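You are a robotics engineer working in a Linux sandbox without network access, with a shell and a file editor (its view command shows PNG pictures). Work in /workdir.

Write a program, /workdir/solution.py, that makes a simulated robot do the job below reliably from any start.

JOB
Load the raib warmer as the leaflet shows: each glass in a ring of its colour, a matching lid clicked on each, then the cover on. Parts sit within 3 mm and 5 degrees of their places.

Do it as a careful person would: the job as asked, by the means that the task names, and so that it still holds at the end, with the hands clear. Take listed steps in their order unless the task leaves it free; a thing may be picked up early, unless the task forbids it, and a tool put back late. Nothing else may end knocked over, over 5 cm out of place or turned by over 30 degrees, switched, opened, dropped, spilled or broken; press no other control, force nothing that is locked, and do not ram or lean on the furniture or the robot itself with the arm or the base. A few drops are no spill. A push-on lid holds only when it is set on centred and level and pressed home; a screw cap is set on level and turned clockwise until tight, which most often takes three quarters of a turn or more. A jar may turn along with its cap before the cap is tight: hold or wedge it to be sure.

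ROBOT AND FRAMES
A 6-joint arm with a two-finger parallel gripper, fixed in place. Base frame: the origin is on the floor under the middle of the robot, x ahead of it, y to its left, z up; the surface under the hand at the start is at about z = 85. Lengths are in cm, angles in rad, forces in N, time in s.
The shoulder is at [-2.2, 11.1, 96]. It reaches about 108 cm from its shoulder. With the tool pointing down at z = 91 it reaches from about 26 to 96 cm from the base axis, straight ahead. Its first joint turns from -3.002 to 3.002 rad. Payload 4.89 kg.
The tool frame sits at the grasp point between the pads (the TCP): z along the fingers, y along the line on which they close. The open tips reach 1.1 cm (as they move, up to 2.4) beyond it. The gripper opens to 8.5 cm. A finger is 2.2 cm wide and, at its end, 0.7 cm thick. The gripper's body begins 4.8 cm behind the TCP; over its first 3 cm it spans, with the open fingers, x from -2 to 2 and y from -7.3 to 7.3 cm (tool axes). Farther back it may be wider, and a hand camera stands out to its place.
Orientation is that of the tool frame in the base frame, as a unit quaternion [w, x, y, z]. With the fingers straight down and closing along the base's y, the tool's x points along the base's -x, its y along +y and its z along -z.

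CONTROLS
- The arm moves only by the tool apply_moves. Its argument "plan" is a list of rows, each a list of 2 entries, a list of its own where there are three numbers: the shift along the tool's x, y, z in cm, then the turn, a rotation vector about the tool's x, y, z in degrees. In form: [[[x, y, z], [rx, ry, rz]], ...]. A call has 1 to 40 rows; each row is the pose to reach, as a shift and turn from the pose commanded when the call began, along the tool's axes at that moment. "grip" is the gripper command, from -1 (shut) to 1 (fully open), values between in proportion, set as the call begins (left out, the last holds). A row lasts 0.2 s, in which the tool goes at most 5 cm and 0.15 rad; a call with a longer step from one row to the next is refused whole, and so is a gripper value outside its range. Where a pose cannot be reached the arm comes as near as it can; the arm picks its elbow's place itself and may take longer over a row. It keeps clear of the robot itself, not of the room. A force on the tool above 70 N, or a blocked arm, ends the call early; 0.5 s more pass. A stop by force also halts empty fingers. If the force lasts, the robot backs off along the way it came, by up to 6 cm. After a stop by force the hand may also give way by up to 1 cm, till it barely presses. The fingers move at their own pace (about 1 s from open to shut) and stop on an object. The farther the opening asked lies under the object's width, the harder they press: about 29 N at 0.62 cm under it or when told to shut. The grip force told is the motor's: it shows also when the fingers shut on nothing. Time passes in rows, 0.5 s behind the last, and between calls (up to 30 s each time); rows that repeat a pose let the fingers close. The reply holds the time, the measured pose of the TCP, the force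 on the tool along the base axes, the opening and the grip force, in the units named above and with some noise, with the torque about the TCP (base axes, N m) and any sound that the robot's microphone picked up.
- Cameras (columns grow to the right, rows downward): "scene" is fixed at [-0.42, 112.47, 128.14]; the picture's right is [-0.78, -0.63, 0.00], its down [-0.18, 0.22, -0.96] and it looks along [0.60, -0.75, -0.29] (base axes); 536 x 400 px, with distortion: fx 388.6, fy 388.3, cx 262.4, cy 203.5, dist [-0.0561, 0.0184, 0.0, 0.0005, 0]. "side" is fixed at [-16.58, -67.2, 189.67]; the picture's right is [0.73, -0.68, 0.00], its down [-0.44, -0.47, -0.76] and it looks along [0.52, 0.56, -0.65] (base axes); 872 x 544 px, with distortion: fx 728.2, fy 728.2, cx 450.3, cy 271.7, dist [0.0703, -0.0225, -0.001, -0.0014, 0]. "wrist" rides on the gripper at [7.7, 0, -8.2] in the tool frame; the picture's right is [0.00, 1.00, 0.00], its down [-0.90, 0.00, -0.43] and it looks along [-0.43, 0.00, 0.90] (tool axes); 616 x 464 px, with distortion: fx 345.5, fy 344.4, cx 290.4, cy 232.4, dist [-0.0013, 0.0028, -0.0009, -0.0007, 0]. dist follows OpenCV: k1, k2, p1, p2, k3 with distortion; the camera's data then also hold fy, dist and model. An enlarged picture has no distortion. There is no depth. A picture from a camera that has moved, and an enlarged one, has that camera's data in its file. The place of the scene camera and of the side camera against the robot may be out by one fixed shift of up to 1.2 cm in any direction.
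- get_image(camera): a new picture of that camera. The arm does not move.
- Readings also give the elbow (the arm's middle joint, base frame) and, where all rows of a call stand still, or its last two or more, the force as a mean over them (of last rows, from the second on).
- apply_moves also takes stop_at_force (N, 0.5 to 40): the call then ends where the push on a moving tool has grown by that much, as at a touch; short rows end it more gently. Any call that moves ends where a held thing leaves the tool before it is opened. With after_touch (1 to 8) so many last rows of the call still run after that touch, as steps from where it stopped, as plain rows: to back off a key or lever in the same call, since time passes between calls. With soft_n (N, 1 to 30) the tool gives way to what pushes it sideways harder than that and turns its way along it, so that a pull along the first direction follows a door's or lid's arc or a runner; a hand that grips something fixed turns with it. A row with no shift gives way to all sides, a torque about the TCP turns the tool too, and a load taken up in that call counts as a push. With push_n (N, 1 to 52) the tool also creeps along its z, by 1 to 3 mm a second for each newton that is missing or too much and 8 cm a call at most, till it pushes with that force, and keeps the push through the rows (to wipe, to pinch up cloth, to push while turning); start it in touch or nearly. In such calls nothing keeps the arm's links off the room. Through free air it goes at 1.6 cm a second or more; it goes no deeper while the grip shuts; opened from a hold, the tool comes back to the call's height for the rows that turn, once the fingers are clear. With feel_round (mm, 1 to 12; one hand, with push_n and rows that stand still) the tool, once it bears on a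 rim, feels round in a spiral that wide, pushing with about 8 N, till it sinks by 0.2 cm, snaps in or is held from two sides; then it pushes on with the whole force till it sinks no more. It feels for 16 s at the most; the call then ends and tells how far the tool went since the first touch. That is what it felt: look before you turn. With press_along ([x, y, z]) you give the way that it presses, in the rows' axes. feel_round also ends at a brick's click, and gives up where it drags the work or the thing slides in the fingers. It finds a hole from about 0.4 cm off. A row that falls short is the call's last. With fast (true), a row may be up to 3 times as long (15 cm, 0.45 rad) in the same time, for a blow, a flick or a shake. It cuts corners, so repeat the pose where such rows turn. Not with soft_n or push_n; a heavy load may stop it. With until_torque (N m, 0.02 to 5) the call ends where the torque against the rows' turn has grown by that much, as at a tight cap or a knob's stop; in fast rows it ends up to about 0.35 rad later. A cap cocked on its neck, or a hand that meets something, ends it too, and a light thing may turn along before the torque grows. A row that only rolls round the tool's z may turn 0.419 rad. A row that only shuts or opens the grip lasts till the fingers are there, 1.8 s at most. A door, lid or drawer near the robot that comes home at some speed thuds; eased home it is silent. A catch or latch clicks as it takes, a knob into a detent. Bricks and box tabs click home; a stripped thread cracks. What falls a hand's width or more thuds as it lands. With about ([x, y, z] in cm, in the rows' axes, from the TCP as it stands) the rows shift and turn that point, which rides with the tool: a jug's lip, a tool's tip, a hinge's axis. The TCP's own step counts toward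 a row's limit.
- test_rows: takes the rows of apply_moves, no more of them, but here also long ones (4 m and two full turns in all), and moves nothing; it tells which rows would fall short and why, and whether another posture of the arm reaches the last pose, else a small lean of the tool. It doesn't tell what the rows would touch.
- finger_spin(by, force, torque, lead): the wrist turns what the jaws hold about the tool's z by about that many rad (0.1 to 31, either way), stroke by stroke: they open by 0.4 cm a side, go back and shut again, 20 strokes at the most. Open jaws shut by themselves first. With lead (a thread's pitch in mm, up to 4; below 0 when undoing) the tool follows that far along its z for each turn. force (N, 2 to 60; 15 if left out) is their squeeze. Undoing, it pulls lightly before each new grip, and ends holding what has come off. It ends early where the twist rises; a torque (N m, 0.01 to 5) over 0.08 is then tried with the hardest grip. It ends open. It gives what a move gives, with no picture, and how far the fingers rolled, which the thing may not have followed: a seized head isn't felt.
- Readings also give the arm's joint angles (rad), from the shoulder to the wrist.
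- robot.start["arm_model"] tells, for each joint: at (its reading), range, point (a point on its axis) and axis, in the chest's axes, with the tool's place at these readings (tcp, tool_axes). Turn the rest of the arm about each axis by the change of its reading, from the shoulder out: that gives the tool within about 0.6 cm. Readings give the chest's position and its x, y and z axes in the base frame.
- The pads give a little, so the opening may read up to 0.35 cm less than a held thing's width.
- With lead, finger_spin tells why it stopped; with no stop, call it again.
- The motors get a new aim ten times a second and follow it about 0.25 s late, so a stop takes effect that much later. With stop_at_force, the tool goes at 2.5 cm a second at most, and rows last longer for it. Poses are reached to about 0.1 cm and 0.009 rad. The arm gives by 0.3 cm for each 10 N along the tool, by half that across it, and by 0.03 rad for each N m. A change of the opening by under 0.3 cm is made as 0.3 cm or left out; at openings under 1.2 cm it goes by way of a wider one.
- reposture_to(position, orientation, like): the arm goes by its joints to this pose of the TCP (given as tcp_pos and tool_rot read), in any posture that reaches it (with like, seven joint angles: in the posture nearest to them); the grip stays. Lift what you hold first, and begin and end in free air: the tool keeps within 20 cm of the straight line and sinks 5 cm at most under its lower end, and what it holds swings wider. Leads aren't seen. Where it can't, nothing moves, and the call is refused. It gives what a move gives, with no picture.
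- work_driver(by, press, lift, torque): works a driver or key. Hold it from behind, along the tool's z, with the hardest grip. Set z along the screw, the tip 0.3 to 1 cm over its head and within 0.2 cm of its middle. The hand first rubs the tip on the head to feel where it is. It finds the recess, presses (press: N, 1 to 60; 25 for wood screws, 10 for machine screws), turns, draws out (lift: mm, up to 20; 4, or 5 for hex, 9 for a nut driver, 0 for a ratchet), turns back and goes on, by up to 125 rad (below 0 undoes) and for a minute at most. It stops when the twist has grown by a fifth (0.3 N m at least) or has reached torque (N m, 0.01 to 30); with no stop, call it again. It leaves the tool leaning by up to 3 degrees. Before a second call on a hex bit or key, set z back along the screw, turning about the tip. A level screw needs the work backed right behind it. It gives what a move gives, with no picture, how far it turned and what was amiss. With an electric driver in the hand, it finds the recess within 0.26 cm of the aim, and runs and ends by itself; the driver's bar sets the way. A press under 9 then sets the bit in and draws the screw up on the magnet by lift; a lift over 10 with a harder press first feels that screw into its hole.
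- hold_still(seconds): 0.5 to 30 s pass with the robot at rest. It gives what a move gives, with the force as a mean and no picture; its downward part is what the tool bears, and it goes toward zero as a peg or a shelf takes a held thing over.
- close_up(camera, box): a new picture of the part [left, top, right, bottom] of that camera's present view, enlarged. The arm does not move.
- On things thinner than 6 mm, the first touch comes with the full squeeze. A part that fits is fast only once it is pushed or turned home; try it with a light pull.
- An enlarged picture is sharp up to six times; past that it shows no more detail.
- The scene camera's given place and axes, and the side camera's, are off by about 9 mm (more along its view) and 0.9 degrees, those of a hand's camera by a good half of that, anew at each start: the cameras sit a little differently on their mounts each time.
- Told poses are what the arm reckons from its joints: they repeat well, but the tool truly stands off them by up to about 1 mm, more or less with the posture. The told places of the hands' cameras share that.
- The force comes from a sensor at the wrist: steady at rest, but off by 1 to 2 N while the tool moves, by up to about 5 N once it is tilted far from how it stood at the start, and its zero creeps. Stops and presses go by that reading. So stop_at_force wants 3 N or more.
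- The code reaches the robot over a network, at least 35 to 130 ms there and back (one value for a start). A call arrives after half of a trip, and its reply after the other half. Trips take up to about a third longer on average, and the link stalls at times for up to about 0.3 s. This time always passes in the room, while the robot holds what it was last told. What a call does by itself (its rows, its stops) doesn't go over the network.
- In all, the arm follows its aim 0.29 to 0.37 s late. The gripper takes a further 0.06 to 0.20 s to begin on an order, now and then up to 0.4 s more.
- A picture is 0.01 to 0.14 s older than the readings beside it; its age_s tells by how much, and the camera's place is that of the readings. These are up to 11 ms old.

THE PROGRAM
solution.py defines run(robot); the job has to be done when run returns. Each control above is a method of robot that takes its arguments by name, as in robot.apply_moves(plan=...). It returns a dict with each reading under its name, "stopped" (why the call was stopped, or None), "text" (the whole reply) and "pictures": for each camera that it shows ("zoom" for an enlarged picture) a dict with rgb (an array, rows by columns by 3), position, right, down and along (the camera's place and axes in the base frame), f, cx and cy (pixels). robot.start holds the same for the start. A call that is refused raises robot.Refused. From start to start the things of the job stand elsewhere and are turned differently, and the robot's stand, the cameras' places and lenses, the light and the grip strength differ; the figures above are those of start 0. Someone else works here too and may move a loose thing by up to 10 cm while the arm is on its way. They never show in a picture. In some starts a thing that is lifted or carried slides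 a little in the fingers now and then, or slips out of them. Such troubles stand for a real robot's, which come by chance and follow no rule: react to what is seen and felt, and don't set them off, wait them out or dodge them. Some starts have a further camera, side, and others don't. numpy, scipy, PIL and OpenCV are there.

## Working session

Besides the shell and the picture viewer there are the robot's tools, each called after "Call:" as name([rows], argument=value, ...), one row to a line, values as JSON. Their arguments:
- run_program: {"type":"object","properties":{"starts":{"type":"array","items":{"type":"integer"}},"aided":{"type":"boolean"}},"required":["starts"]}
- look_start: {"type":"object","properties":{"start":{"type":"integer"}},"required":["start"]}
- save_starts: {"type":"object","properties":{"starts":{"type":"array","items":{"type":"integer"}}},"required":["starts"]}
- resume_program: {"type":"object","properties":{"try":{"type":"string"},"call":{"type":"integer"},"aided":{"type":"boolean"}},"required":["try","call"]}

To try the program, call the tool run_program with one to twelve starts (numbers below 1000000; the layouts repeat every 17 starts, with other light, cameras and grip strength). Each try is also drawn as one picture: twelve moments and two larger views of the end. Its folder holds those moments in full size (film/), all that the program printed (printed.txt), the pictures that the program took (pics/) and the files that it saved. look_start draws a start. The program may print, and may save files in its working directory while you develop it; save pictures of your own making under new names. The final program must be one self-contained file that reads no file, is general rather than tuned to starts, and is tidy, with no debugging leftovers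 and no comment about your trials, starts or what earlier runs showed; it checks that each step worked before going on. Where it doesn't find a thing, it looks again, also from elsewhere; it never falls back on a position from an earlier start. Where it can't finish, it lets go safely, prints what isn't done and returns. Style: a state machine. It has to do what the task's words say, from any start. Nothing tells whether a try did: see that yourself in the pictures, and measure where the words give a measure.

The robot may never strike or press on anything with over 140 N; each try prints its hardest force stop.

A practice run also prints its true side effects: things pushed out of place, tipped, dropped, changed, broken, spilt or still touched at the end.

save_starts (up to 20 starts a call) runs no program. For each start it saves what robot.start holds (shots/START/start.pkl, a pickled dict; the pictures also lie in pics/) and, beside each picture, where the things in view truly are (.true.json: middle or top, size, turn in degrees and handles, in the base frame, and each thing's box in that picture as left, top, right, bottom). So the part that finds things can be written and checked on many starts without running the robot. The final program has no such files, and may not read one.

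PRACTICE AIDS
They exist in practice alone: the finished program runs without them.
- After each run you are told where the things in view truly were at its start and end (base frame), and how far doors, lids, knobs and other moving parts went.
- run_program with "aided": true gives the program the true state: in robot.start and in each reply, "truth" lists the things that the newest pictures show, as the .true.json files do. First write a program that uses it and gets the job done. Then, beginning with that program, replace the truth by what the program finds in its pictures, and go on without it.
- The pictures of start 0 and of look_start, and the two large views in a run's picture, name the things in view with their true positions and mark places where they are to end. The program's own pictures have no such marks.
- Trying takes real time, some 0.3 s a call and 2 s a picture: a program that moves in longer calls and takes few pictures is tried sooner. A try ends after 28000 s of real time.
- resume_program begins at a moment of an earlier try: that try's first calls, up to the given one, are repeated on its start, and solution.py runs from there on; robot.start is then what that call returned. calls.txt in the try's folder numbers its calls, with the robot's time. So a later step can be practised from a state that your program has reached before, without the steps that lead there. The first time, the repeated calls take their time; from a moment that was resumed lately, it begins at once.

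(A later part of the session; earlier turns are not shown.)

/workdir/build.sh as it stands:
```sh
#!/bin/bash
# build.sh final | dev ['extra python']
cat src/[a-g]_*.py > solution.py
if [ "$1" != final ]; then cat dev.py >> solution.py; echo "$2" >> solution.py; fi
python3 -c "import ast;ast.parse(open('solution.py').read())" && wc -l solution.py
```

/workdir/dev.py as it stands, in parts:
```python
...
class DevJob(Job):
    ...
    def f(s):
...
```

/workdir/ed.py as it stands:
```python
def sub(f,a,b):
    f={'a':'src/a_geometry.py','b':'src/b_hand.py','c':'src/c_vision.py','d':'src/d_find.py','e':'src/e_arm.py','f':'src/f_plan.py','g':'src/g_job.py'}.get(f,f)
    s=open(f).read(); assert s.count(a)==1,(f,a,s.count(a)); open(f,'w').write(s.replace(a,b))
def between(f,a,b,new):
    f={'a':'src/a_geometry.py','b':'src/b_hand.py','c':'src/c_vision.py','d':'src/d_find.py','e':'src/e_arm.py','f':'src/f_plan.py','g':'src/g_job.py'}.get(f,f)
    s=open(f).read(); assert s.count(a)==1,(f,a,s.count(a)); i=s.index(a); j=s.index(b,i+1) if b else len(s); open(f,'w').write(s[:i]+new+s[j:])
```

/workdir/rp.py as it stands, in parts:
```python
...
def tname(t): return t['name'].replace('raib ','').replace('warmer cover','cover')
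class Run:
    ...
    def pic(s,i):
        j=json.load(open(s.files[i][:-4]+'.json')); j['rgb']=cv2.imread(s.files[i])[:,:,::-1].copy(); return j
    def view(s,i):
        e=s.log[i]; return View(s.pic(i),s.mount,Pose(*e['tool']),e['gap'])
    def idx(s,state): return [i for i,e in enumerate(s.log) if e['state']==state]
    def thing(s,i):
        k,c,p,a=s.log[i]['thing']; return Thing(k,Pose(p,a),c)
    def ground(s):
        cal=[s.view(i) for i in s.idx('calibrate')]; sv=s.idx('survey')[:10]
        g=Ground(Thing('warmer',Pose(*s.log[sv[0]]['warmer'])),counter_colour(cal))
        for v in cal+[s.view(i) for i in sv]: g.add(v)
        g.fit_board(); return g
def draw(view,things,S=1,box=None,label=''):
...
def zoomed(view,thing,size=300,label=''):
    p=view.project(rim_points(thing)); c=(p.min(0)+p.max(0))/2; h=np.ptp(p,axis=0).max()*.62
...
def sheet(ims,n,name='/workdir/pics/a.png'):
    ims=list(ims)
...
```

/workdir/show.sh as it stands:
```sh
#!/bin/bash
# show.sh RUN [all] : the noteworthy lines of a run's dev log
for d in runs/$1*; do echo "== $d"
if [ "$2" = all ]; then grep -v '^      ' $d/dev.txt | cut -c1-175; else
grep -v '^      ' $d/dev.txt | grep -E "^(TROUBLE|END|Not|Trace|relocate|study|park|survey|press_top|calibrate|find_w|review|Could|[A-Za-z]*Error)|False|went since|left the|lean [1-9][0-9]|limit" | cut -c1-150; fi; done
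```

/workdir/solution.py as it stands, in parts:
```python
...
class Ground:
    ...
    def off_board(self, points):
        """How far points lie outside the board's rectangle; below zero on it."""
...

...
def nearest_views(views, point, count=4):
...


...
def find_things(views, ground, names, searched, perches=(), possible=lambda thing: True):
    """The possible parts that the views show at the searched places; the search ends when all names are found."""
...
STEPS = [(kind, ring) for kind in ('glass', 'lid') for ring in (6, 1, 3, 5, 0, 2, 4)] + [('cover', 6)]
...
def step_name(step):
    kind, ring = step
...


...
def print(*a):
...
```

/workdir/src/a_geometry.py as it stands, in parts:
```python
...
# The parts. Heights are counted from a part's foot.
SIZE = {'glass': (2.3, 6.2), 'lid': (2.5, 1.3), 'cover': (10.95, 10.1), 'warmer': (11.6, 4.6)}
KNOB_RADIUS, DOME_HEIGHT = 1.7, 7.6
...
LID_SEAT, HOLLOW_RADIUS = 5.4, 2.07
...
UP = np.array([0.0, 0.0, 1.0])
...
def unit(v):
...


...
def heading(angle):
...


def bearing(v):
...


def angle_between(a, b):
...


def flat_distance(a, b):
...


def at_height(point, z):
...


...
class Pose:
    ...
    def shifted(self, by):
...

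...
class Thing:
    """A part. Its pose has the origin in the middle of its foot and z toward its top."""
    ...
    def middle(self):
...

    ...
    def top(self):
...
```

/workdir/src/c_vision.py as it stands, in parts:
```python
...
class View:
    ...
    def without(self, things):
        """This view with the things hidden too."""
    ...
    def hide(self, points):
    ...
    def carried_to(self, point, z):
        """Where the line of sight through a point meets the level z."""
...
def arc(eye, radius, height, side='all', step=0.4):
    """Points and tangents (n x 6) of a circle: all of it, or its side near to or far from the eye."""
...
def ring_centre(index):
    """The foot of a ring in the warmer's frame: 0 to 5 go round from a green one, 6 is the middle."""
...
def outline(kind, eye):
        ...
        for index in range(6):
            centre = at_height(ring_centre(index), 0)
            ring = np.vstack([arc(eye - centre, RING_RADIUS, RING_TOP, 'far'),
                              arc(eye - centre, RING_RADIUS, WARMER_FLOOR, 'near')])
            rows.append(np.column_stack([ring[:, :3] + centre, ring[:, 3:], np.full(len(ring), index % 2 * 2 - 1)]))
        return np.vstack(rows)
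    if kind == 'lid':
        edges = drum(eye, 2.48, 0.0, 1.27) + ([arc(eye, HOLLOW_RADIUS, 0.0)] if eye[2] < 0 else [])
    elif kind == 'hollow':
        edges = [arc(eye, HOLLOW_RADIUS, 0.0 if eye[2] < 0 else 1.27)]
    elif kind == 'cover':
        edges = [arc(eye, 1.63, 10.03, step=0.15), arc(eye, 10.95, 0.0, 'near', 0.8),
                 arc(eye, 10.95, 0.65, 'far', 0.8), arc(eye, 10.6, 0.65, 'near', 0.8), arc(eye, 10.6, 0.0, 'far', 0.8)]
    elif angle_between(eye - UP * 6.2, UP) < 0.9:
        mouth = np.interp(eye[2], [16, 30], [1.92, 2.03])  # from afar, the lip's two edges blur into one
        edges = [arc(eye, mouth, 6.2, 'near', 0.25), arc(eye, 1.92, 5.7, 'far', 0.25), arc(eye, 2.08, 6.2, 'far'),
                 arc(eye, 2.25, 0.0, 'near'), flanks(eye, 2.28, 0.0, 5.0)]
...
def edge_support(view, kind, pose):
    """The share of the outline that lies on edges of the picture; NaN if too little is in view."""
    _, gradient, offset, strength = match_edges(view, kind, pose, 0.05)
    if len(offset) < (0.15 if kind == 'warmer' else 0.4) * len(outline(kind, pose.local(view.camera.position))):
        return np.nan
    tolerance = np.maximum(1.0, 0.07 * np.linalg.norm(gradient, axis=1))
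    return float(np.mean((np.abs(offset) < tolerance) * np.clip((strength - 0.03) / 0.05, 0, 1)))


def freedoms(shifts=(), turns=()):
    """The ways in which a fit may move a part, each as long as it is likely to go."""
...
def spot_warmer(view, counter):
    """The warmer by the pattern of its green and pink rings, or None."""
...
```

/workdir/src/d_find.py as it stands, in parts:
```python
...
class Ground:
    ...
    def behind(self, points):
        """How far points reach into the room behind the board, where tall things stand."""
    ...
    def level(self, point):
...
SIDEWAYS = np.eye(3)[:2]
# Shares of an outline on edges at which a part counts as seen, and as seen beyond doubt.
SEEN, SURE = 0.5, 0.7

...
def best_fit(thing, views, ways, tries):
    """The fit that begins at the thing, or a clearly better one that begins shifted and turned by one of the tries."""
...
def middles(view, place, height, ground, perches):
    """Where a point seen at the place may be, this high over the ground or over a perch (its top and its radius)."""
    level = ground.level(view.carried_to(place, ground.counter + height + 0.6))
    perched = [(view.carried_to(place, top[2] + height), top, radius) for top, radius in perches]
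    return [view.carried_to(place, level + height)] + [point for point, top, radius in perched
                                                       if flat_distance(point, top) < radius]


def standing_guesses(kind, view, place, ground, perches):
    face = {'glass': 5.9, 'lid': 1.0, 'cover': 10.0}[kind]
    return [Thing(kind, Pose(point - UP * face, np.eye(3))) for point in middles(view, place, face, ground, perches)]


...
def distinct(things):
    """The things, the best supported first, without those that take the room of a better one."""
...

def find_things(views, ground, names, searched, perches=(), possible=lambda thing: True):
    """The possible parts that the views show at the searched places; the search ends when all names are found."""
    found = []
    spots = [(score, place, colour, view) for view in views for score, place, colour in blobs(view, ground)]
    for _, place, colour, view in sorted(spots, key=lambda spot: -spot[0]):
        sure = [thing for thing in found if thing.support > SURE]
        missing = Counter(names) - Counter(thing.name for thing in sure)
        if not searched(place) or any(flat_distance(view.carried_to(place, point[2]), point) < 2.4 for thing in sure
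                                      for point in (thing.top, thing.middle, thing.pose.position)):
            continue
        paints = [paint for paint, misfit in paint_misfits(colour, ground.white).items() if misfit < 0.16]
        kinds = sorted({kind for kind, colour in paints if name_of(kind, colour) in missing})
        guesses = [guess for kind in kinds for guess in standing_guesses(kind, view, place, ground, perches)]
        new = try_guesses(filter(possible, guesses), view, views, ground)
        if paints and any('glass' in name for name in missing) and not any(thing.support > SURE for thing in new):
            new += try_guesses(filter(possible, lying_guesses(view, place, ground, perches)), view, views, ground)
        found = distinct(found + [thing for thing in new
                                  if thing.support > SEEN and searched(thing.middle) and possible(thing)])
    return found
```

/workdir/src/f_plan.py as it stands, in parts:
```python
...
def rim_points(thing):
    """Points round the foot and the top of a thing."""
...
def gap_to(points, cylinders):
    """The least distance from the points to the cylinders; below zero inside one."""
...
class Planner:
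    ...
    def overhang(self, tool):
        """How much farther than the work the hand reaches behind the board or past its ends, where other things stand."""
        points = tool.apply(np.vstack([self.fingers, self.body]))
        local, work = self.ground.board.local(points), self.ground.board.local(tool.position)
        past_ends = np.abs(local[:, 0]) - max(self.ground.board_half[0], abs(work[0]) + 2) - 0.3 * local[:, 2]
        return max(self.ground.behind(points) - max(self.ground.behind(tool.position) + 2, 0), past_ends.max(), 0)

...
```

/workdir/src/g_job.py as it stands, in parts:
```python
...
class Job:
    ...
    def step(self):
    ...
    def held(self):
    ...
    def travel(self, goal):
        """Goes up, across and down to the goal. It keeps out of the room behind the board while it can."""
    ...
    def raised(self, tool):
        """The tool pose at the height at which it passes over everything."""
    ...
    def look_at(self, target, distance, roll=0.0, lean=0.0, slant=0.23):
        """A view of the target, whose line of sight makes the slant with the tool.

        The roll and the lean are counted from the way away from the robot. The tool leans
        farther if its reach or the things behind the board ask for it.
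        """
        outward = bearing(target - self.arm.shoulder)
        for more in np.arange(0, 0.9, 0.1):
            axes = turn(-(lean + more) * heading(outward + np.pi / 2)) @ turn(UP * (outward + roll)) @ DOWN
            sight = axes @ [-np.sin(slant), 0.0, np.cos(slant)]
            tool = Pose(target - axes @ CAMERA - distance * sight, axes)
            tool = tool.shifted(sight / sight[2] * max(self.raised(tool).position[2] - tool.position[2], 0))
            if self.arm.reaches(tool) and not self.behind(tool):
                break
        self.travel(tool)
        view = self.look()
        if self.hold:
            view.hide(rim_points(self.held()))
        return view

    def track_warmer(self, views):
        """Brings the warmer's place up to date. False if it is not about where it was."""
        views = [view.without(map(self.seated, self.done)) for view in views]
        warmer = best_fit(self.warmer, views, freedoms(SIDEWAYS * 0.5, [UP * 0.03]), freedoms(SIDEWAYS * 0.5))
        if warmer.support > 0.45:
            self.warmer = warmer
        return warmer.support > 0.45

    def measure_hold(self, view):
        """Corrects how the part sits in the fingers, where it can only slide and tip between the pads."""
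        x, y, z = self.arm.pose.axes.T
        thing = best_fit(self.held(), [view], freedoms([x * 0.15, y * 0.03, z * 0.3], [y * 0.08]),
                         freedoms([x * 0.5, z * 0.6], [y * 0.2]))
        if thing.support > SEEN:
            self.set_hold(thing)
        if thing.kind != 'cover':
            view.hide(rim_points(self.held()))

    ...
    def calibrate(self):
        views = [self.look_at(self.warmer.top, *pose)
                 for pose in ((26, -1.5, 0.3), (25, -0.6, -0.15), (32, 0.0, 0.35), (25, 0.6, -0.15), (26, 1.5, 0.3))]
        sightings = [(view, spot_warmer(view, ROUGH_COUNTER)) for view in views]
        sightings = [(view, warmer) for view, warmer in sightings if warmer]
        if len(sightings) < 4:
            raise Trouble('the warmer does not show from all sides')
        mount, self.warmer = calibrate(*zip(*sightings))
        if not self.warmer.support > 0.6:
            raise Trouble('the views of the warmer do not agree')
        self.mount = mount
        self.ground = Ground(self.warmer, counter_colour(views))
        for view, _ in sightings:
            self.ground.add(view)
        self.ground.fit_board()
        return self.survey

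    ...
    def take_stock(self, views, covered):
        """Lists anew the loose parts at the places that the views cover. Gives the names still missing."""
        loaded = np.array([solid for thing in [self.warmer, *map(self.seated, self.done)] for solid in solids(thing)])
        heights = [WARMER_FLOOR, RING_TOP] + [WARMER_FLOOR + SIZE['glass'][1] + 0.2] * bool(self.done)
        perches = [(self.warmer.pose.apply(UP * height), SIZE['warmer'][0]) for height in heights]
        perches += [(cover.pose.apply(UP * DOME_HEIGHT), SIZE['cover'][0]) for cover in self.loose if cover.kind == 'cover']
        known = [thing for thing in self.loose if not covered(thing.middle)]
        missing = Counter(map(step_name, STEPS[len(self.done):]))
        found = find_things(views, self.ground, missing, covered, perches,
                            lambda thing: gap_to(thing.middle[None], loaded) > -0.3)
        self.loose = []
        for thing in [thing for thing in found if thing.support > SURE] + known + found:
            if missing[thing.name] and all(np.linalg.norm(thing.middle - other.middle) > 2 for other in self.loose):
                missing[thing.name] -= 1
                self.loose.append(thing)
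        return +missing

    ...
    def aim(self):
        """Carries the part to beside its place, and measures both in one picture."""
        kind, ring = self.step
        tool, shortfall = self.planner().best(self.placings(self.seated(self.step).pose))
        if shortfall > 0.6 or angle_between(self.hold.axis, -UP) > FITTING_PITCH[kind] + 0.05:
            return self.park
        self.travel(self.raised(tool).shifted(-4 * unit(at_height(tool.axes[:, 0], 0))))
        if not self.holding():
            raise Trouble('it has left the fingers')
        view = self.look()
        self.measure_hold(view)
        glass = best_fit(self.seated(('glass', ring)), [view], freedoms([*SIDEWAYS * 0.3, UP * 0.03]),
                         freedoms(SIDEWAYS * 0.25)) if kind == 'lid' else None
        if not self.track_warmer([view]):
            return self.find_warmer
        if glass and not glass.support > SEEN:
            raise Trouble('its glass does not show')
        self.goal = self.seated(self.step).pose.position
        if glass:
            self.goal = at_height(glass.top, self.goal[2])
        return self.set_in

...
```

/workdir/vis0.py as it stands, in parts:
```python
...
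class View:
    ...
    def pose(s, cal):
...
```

```bash
cd /workdir; ./show.sh 013; ./show.sh 013 all | grep -A200 "^approach.*white lid" | grep -v "^   warmer True\|^approach\|^set_in\|^check\|gap 6.3[0-9]* \[\]\|there True" | head -48; tail -12 runs/013*/dev.txt | cut -c1-150
```

```text
== runs/013_start100
find_warmer [0] 0.1s 
calibrate [2] 0.8s [-0.33 -0.52 -0.14] [-0.35 -0.01 -0.08] s0.81 err [0.07 0.09 0.08] tilt 0/0
survey [12] 39.9s 
survey [33] 45.1s 
grip [107] 0.5s gap 4.61 lean 20 pitch 20 roll -46
relocate [130] 1.6s 
grip [173] 0.5s gap 4.54 lean 25 pitch 25 roll -30
   ~ 184 [74.84 -1.99 94.44] F [-1.9, 0.2, -0.4] gap 4.54 ['the tool went since the first touch: [-0.12, -0.01, -1.12]', 'stopped in row 2: it sank an
study [189] 0.4s white lid [62.09  4.57 91.6 ] err [ -4.51 -50.33   6.  ] tilt 5/0
relocate [197] 2.4s 
survey [205] 6.1s 
   ~ 278 [69.19 -5.26 97.38] F [-0.1, -1.3, 8.4] gap 5.0 ['the tool went since the first touch: [-0.03, -0.08, -0.09]']
   ~ 359 [75.24 -1.79 97.37] F [-0.6, -1.2, 0.6] gap 5.04 ['the tool went since the first touch: [0.0, -0.06, -0.57]', 'stopped in row 2: it sank and 
   warmer False s0.86 moved [0. 0. 0.] err [-0.03  0.09  0.08] tilt 0/0
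TROUBLE in find_warmer call 408 the warmer was not found
END done 15 calls 419 clock 809.8
grip [229] 0.2s gap 5.0 lean 5 pitch 5 roll -48
   hold s0.90 change [-0.03 -0.    0.02] 1.0 err [ 0.11 -0.06  0.05] tilt 1/0
aim [235] 0.2s goal [69.36  1.52 94.88] glass err [0.06 0.02 0.08] tilt 0/0
   ~ 239 [69.31  1.56 97.43] F [-0.4, -0.3, 2.0] gap 5.0 ['stopped in row 10:']
   ~ 240 [69.29  1.56 97.06] F [-0.5, -0.5, -1.5] gap 5.0 ['heard: snap', 'stopped in row 11:']
press_held [239] 0.0s 
   inspect s0.96 off [-0.1  -0.05  0.04] err [0.07 0.   0.07] tilt 0/0
grip [248] 0.1s gap 5.04 lean 0 pitch 0 roll -119
   hold s0.90 change [-0.02  0.   -0.01] 0.5 err [-0.03  0.    0.06] tilt 0/0
aim [254] 0.2s goal [63.3   5.08 94.88] glass err [-0.    0.08  0.08] tilt 0/0
   ~ 258 [63.26  5.06 97.24] F [-0.8, -0.1, 0.7] gap 5.04 ['stopped in row 11:']
   ~ 259 [63.29  5.09 96.61] F [-4.2, 0.4, 20.8] gap 5.04 ['heard: snap']
press_held [258] 0.0s 
   inspect s0.95 off [0.12 0.02 0.03] err [0.07 0.06 0.06] tilt 1/0
grip [267] 0.1s gap 5.0 lean 0 pitch 0 roll 17
   hold s0.86 change [-0.03 -0.   -0.03] 2.3 err [0.01 0.26 0.18] tilt 3/0
aim [273] 0.1s goal [69.29 -5.18 94.88] glass err [-0.01  0.22  0.08] tilt 0/0
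   ~ 277 [69.26 -5.18 97.99] F [-1.3, 0.0, -0.2] gap 5.0 ['stopped in row 6: ']
   ~ 278 [69.19 -5.26 97.38] F [-0.1, -1.3, 8.4] gap 5.0 ['the tool went since the first touch: [-0.03, -0.08, -0.09]']
   ~ 279 [69.24 -5.28 96.72] F [-0.8, 0.9, 24.8] gap 5.0 ['heard: snap']
press_held [278] 0.0s 
   inspect s0.93 off [0.09 0.09 0.02] err [0.07 0.21 0.05] tilt 1/0
   ~ 287 [76.31 46.04 96.15] F [-1.0, -0.3, 0.3] gap 8.53 []
grip [288] 0.3s gap 5.0 lean 0 pitch 0 roll -16
   ~ 296 [ 78.38   7.95 100.38] F [-1.4, -0.2, -0.3] gap 5.0 []
   hold s0.95 change [ 0.02  0.   -0.07] 1.4 err [-0.01 -0.03  0.13] tilt 2/0
aim [294] 0.2s goal [75.21  4.94 94.88] glass err [0.01 0.04 0.08] tilt 0/0
   ~ 299 [75.34  4.99 97.34] F [-1.3, -0.3, 0.4] gap 5.0 ['stopped in row 10:']
   ~ 300 [75.3   5.   96.86] F [-3.9, -1.0, 21.7] gap 5.0 ['heard: snap']
press_held [299] 0.0s 
   inspect s0.95 off [ 0.01 -0.03  0.04] err [-0.03  0.05  0.06] tilt 2/0
grip [308] 0.2s gap 4.97 lean 0 pitch 0 roll -87
   hold s0.88 change [0.01 0.   0.01] 0.5 err [-0.01  0.03  0.09] tilt 0/0
aim [314] 0.2s goal [69.33  8.53 94.88] glass err [0.03 0.03 0.08] tilt 0/0
   ~ 318 [69.28  8.51 97.35] F [-1.3, -1.1, 1.1] gap 4.97 ['stopped in row 10:']
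   ~ 319 [69.37  8.54 96.89] F [-6.1, -0.5, 21.1] gap 4.97 ['heard: snap']
press_held [318] 0.0s 
   inspect s0.98 off [0.1  0.01 0.01] err [-0.    0.01  0.04] tilt 1/0
grip [327] 0.1s gap 5.0 lean 0 pitch 0 roll -55
   hold s0.95 change [-0.03 -0.   -0.04] 0.4 err [ 0.13 -0.11  0.13] tilt 0/0
aim [333] 0.3s goal [63.46 -1.96 94.88] glass err [ 0.06 -0.06  0.08] tilt 0/0
   ~ 337 [63.44 -1.97 97.29] F [-1.5, -0.2, 0.5] gap 5.0 ['stopped in row 9: ']
   ~ 338 [63.46 -1.97 97.12] F [-2.3, -1.1, 1.4] gap 5.0 ['heard: snap', 'stopped in row 11:']
press_held [337] 0.0s 
   inspect s0.98 off [0.11 0.03 0.06] err [0.05 0.01 0.09] tilt 2/0
grip [346] 0.2s gap 5.04 lean 0 pitch 0 roll -120
   ~ 355 [ 78.77  -3.81 100.39] F [-1.1, -0.1, 0.0] gap 5.04 []
   hold s0.86 change [-0.01  0.   -0.03] 1.4 err [-0.12  0.16  0.1 ] tilt 1/0
TROUBLE in find_warmer call 408 the warmer was not found
cover: the warmer was not found
recover [408] 0.0s 
   hold s0.59 change [ 0.03  0.   -0.02] 0.0 err [0.04 0.21 0.03] tilt 0/0
   warmer True s0.57 moved [0.04 0.01 0.  ] err [0.01 0.1  0.08] tilt 0/0
aim [408] 0.3s goal [69.31  1.6  89.48]
   ~ 413 [69.39  1.67 99.82] F [-0.3, -0.3, -1.5] gap 3.35 ['stopped in row 13:']
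set_in [411] 0.0s 
   inspect s0.67 off [ 0.14  0.13 -0.06] err [0.06 0.12 0.06] tilt 0/0
check [416] 0.1s 
withdraw [418] 0.0s 
END done 15 calls 419 clock 809.8
```

```bash
cd /workdir && ls -la --time-style=full-iso runs/013_start100/{solution.py,film.png} | awk '{print $7,$9}'; grep "warmer True\|warmer False" runs/013*/dev.txt | awk '{printf "%s ", $3}'; echo; grep -A16 "^survey \[12" runs/013*/dev.txt | cut -c1-70 | tail -8; cat > t14.py <<'E'
from rp import *
r=Run(sys.argv[1]); g=r.ground(); I=r.idx('survey')[:10]
V=[r.view(i) for i in I]
t0=time.time(); F=find_things(V,g,[step_name(s) for s in STEPS],lambda p:g.off_board(p)<28); print(time.time()-t0)
print([(t.name,round(t.support,2)) for t in F])
F=[t for t in F if t.support<.8]
sheet([zoomed(v,t,200,t.name) for t in F for v in (nearest_views(V,t.middle)*3)[:3]],9)
E
python3 t14.py 013
```

```text
00:00:00.000000000 runs/013_start100/film.png
09:21:19.772876635 runs/013_start100/solution.py
s0.70 s0.53 s0.88 s0.81 s0.76 s0.94 s0.92 s0.83 s0.74 s0.58 s0.77 s0.83 s0.86 s0.78 s0.87 s0.81 s0.86 s0.86 s0.57 
      pink glass s0.74 [ 62.38 -35.47  89.38] tilt 0
      green lid s0.74 [ 49.65 -27.05  85.73] tilt 0
      green glass s0.73 [ 69.33 -31.82  89.38] tilt 0
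      green glass s0.69 [ 63.81 -42.36  89.38] tilt 0
      cover s0.69 [69.28 27.12 91.33] tilt 0
      green lid s0.60 [ 61.25 -15.87  86.93] tilt 0
   warmer True s0.53 moved [-0.01  0.12  0.  ] err [0.14 0.2  0.08] ti
survey [33] 45.1s 
33.029274702072144
[('green lid', 0.91), ('pink lid', 0.9), ('pink lid', 0.85), ('green glass', 0.78), ('white glass', 0.77), ('pink glass', 0.76), ('white lid', 0.76), ('pink glass', 0.75), ('pink glass', 0.74), ('green lid', 0.74), ('green glass', 0.73), ('green glass', 0.69), ('cover', 0.69), ('green lid', 0.6)]
```

View /workdir/pics/a.png

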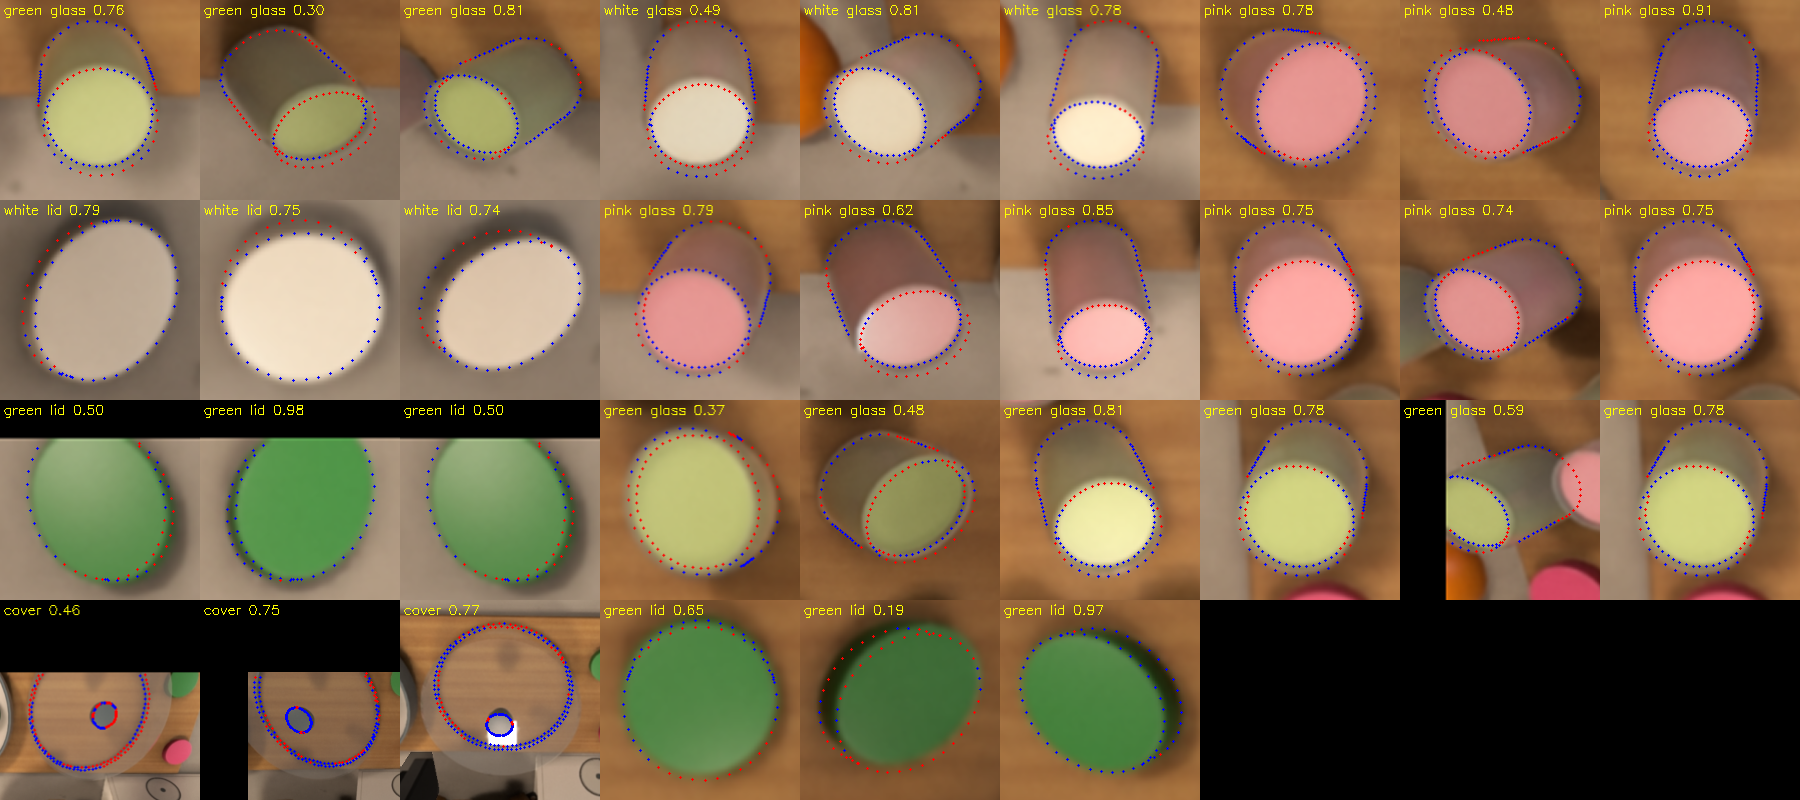

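```bash
cd /workdir && cat > t17.py <<'E'
from rp import *
r=Run(sys.argv[1]); g=r.ground(); I=r.idx('calibrate')+r.idx('survey')[:20]
for i in I:
    v=r.view(i); E=[]
    for x in r.log[i]['truth']:
        k=tname(x).split()[-1]
        if k not in('lid','glass') or x['tilt']>2: continue
        t=Thing(k,Pose(np.r_[x['centre'][:2],x['foot_top_z'][0]+.07],np.eye(3))); f=best_fit(t,[v],freedoms(SIDEWAYS),freedoms(SIDEWAYS*.3))
        if f.support>.7: E.append((f.middle-t.middle)[:2])
    w=[x for x in r.log[i]['truth'] if x['name']=='raib warmer']
    if w:
        t=Thing('warmer',Pose(*r.log[I[6]]['warmer'])); f=best_fit(t,[v],freedoms(SIDEWAYS),freedoms(SIDEWAYS*.3)); we='W %s %.2f'%((f.middle-w[0]['centre'])[:2],f.support)
    else: we=''
    print(i,v.tool.position.round(),'lean %2.0f roll %4.0f'%(np.degrees(angle_between(v.tool.axis,-UP)),np.degrees(bearing(-v.tool.axes[:,0]))),'age',r.pic(i)['age_s'],len(E),np.median(E,0) if E else '',np.std(E,0) if E else '',we)
E
python3 t17.py 013
```

```text
1 [ 64.   0. 107.] lean 17 roll  -84 age 0.045 3 [0.22 0.04] [0.03 0.03] W [0.08 0.09] 0.81
2 [ 73.   1. 107.] lean  8 roll  -33 age 0.033 3 [0.27 0.15] [0.04 0.02] W [0.08 0.09] 0.84
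3 [ 62.   2. 112.] lean 20 roll    2 age 0.045 2 [0.19 0.12] [0.01 0.01] W [0.06 0.09] 0.81
4 [ 73.   3. 106.] lean  9 roll   37 age 0.053 0   W [0.07 0.09] 0.85
5 [ 64.   4. 107.] lean 17 roll   88 age 0.027 2 [-0.23  0.22] [0.02 0.06] W [0.08 0.1 ] 0.78
6 [ 60.  52. 116.] lean  0 roll    1 age 0.05 3 [0.08 0.12] [0.03 0.05] W [0.07 0.09] 0.00
7 [ 74.  40. 116.] lean  6 roll    1 age 0.028 3 [0.01 0.03] [0.03 0.07] W [0.07 0.09] 0.00
8 [ 60.  30. 116.] lean  0 roll    1 age 0.042 3 [-0.06  0.05] [0.02 0.07] W [0.36 0.06] 0.72
9 [ 77.  19. 116.] lean  0 roll    1 age 0.033 2 [-0.11 -0.07] [0.04 0.06] W [0.2  0.06] 0.79
10 [ 61.   7. 116.] lean  0 roll    1 age 0.054 5 [0.26 0.11] [0.25 0.07] W [0.17 0.12] 0.74
11 [ 77.  -4. 116.] lean  0 roll    1 age 0.032 3 [0.21 0.17] [0.03 0.04] W [0.05 0.05] 0.85
12 [ 61. -15. 116.] lean  0 roll    1 age 0.029 10 [0.19 0.17] [0.08 0.07] W [0.01 0.18] 0.69
13 [ 77. -27. 116.] lean  0 roll    0 age 0.043 6 [0.17 0.12] [0.09 0.04] W [-0.08  0.06] 0.73
14 [ 61. -38. 116.] lean  0 roll    1 age 0.031 11 [0.06 0.15] [0.07 0.09] W [-0.13  0.14] 0.66
15 [ 73. -46. 115.] lean 11 roll    1 age 0.043 4 [0.02 0.08] [0.06 0.05] W [0.07 0.09] 0.00
16 [ 75.  49. 114.] lean 17 roll   28 age 0.051 2 [ 0.08 -0.  ] [0.02 0.09] W [0.07 0.09] 0.00
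17 [ 50.  42. 116.] lean  0 roll   29 age 0.028 3 [0.01 0.19] [0.03 0.06] W [0.07 0.09] 0.00
18 [ 79.  29. 115.] lean  6 roll   29 age 0.024 3 [-0.06 -0.11] [0.04 0.07] W [0.07 0.09] 0.00
19 [ 50.  19. 116.] lean  0 roll   29 age 0.033 2 [-0.08  0.22] [0.02 0.08] W [0.25 0.2 ] 0.71
20 [ 82.   7. 116.] lean  0 roll   28 age 0.033 1 [-0.2   0.02] [0. 0.] W [0.11 0.02] 0.97
21 [ 50.  -5. 116.] lean  0 roll   29 age 0.028 4 [0.18 0.24] [0.03 0.04] W [0.11 0.29] 0.70
22 [ 82. -17. 116.] lean  0 roll   29 age 0.024 2 [0.18 0.14] [0.02 0.03] W [-0.02  0.02] 0.69
23 [ 50. -29. 116.] lean  0 roll   29 age 0.023 10 [0.17 0.24] [0.08 0.08] W [0.16 0.5 ] 0.68
24 [ 77. -38. 115.] lean 11 roll   29 age 0.029 7 [0.05 0.02] [0.08 0.07] W [-0.22 -0.07] 0.00
25 [ 50. -52. 116.] lean  0 roll   28 age 0.029 9 [0.02 0.2 ] [0.09 0.13] W [-0.17  0.2 ] 0.00
```

```bash
cd /workdir && cat > t18.py <<'E'
from rp import *
r=Run(sys.argv[1])
for I in ([1,2,3,4,5],[1,2,3,4,5,9,12],[1,2,3,4,5,9,13],[1,2,3,4,5,8,9,10,11,12,13,14,19,20,21,22]):
    r.mount=np.zeros(6); S=[(v,spot_warmer(v,85)) for v in map(r.view,I)]; S=[s for s in S if s[1]]
    m,w=calibrate(*zip(*S)); print(len(S),m[:3],np.degrees(m[3:]),w.pose.position,np.degrees(bearing(w.pose.axes[:,0])),w.support)
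r.mount=m; g=r.ground(); V=[r.view(i) for i in r.idx('survey')[:10]]
t0=time.time(); F=find_things(V,g,[step_name(s) for s in STEPS],lambda p:g.off_board(p)<28); print(time.time()-t0)
print([(t.name,round(t.support,2)) for t in F])
E
python3 t18.py 013
```

```text
5 [-0.33 -0.52 -0.14] [-0.35 -0.01 -0.08] [69.27  1.59 86.28] 90.41685147017681 0.8141583036334785
7 [-0.27 -0.46 -0.11] [-0.2  -0.19  0.23] [69.27  1.59 86.26] 90.03641690777538 0.7996843346984083
6 [-0.27 -0.5  -0.13] [-0.31 -0.2   0.3 ] [69.27  1.59 86.27] 89.97657357690733 0.811100348598507
13 [-0.31 -0.42 -0.09] [-0.12 -0.13  0.27] [69.27  1.59 86.26] 90.02609986079376 0.7866364658777746
6.055457830429077
[('green lid', 0.92), ('pink lid', 0.91), ('green lid', 0.91), ('pink lid', 0.89), ('pink glass', 0.86), ('green lid', 0.86), ('pink lid', 0.85), ('green glass', 0.84), ('pink glass', 0.83), ('green glass', 0.81), ('white glass', 0.81), ('white lid', 0.8), ('green glass', 0.8), ('pink glass', 0.79), ('cover', 0.72)]
```

```bash
cd /workdir && python3 - <<'E'
from ed import *
between('g',"        views = [self.look_at(self.warmer.top, *pose)","        sightings = [(view, spot",'''        top, aside = self.warmer.top, 17 * heading(bearing(self.warmer.top - self.arm.shoulder) + np.pi / 2)
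        views = [self.look_at(*how) for how in ((top - aside, 42), (top, 26, -1.5, 0.3), (top, 25, -0.6, -0.15),
                                                (top, 32, 0.0, 0.35), (top, 25, 0.6, -0.15), (top, 26, 1.5, 0.3),
                                                (top + aside, 42))]
''')
sub('g',"if len(sightings) < 4:","if len(sightings) < 6:")
sub('g','''        found = find_things(views, self.ground, missing, covered, perches,
                            lambda thing: gap_to(thing.middle[None], loaded) > -0.3)
''','''
        def possible(thing):
            return gap_to(thing.middle[None], loaded) > -0.3

        found = find_things(views, self.ground, missing, covered, possible)
        lacking = missing - Counter(thing.name for thing in known + found if thing.support > LIKELY)
        found = distinct(found + find_things(views, self.ground, lacking, covered, possible, perches))
''')
sub('g',"for thing in [thing for thing in found if thing.support > SURE] + known + found:","for thing in [thing for thing in found if thing.support > SURE] + known + found:")
sub('d',"def find_things(views, ground, names, searched, perches=(), possible=lambda thing: True):","def find_things(views, ground, names, searched, possible, perches=()):")
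sub('d',"# Shares of an outline on edges at which a part counts as seen, and as seen beyond doubt.\nSEEN, SURE = 0.5, 0.7","# Shares of an outline that lie on edges, from which on a part counts as seen, as likely and as sure.\nSEEN, LIKELY, SURE = 0.5, 0.6, 0.7")
sub('d',"    spots = [(score, place, colour, view) for view in views for score","    spots = [(score, place, colour, view) for view in views if names for score")
between('d',"    level = ground.level(view.carried_to(place, ground.counter + height + 0.6))","\n\ndef standing_guesses",'''    if not perches:
        return [view.carried_to(place, ground.level(view.carried_to(place, ground.counter + height + 0.6)) + height)]
    perched = [(view.carried_to(place, top[2] + height), top, radius) for top, radius in perches]
    return [point for point, top, radius in perched if flat_distance(point, top) < radius]
''')
sub('d','this high over the ground or over a perch (its top and its radius)."""','this high over a perch (its top and its radius), or else the ground."""')
sub('c','''    elif kind == 'hollow':''','''    elif kind == 'lids':
        edges = [arc(eye - ring_centre(index), 2.48, LID_SEAT + 1.27) + [*ring_centre(index), 0, 0, 0] for index in range(7)]
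    elif kind == 'hollow':''')
sub('c',"(0.15 if kind == 'warmer' else 0.4)","(0.15 if kind in ('warmer', 'lids') else 0.4)")
sub('a',"'warmer': (11.6, 4.6)}","'warmer': (11.6, 4.6), 'lids': (9.4, 9.9)}")
between('g',"        views = [view.without(","    def measure_hold",'''        if self.step[0] == 'cover':
            marks = replace(self.warmer, kind='lids')
        else:
            marks, views = self.warmer, [view.without(map(self.seated, self.done)) for view in views]
        marks = best_fit(marks, views, freedoms(SIDEWAYS * 0.5, [UP * 0.03]), freedoms(SIDEWAYS * 0.5))
        if marks.support > 0.45:
            self.warmer = replace(marks, kind='warmer')
        return marks.support > 0.45

''')
sub('g',"        if self.hold:\n            view.hide(rim_points(self.held()))","        if self.hold and self.thing.kind != 'cover':\n            view.hide(rim_points(self.held()))")
sub('f',"self.ground.behind(tool.position) + 2, 0)","self.ground.behind(tool.position) + 3.5, 0)")
E
sed -i 's/lambda p:g.off_board(p)<28)/lambda p:g.off_board(p)<28,lambda t:True)/' t14.py t18.py
cat > t12.py <<'E'
from rp import *
r=Run('013'); i=r.idx('aim')[-2]; v=r.view(i); w=Thing('lids',Pose(*r.log[i]['warmer']))
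f=best_fit(w,[v],freedoms(SIDEWAYS * 0.5, [UP * 0.03]), freedoms(SIDEWAYS * 0.5)); print(f.pose.position,f.support)
t=r.thing(i); t.pose=v.tool@Pose(*r.log[i]['hold']); j=r.idx('check')[-1]; v2=r.view(j)
sheet([draw(v,[f,t]),draw(v2,[Thing('cover',Pose(w.pose.position+UP*3.2,np.eye(3)))])],2)
E
python3 t12.py; ./build.sh dev
```

```text
[69.38  1.66 86.28] 0.7171958522450539
1541 solution.py
```

View /workdir/pics/a.png

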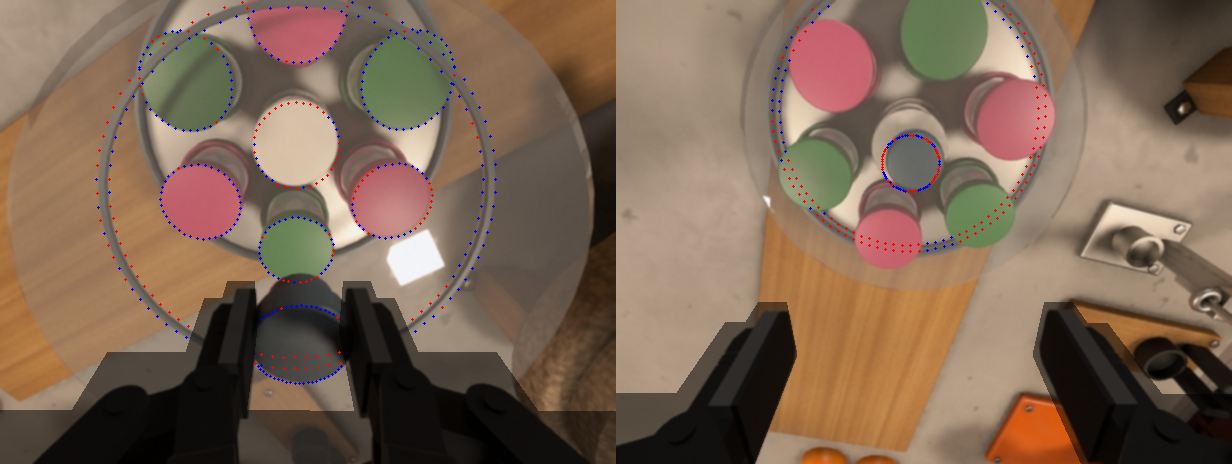

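```bash
cd /workdir && python3 - <<'E'
from ed import *
sub('g',"self.travel(self.raised(tool).shifted(-4 * unit(at_height(tool.axes[:, 0], 0))))","self.travel(self.raised(tool).shifted(-4 * (kind != 'cover') * unit(at_height(tool.axes[:, 0], 0))))")
E
./build.sh dev
```

```text
1541 solution.py
```

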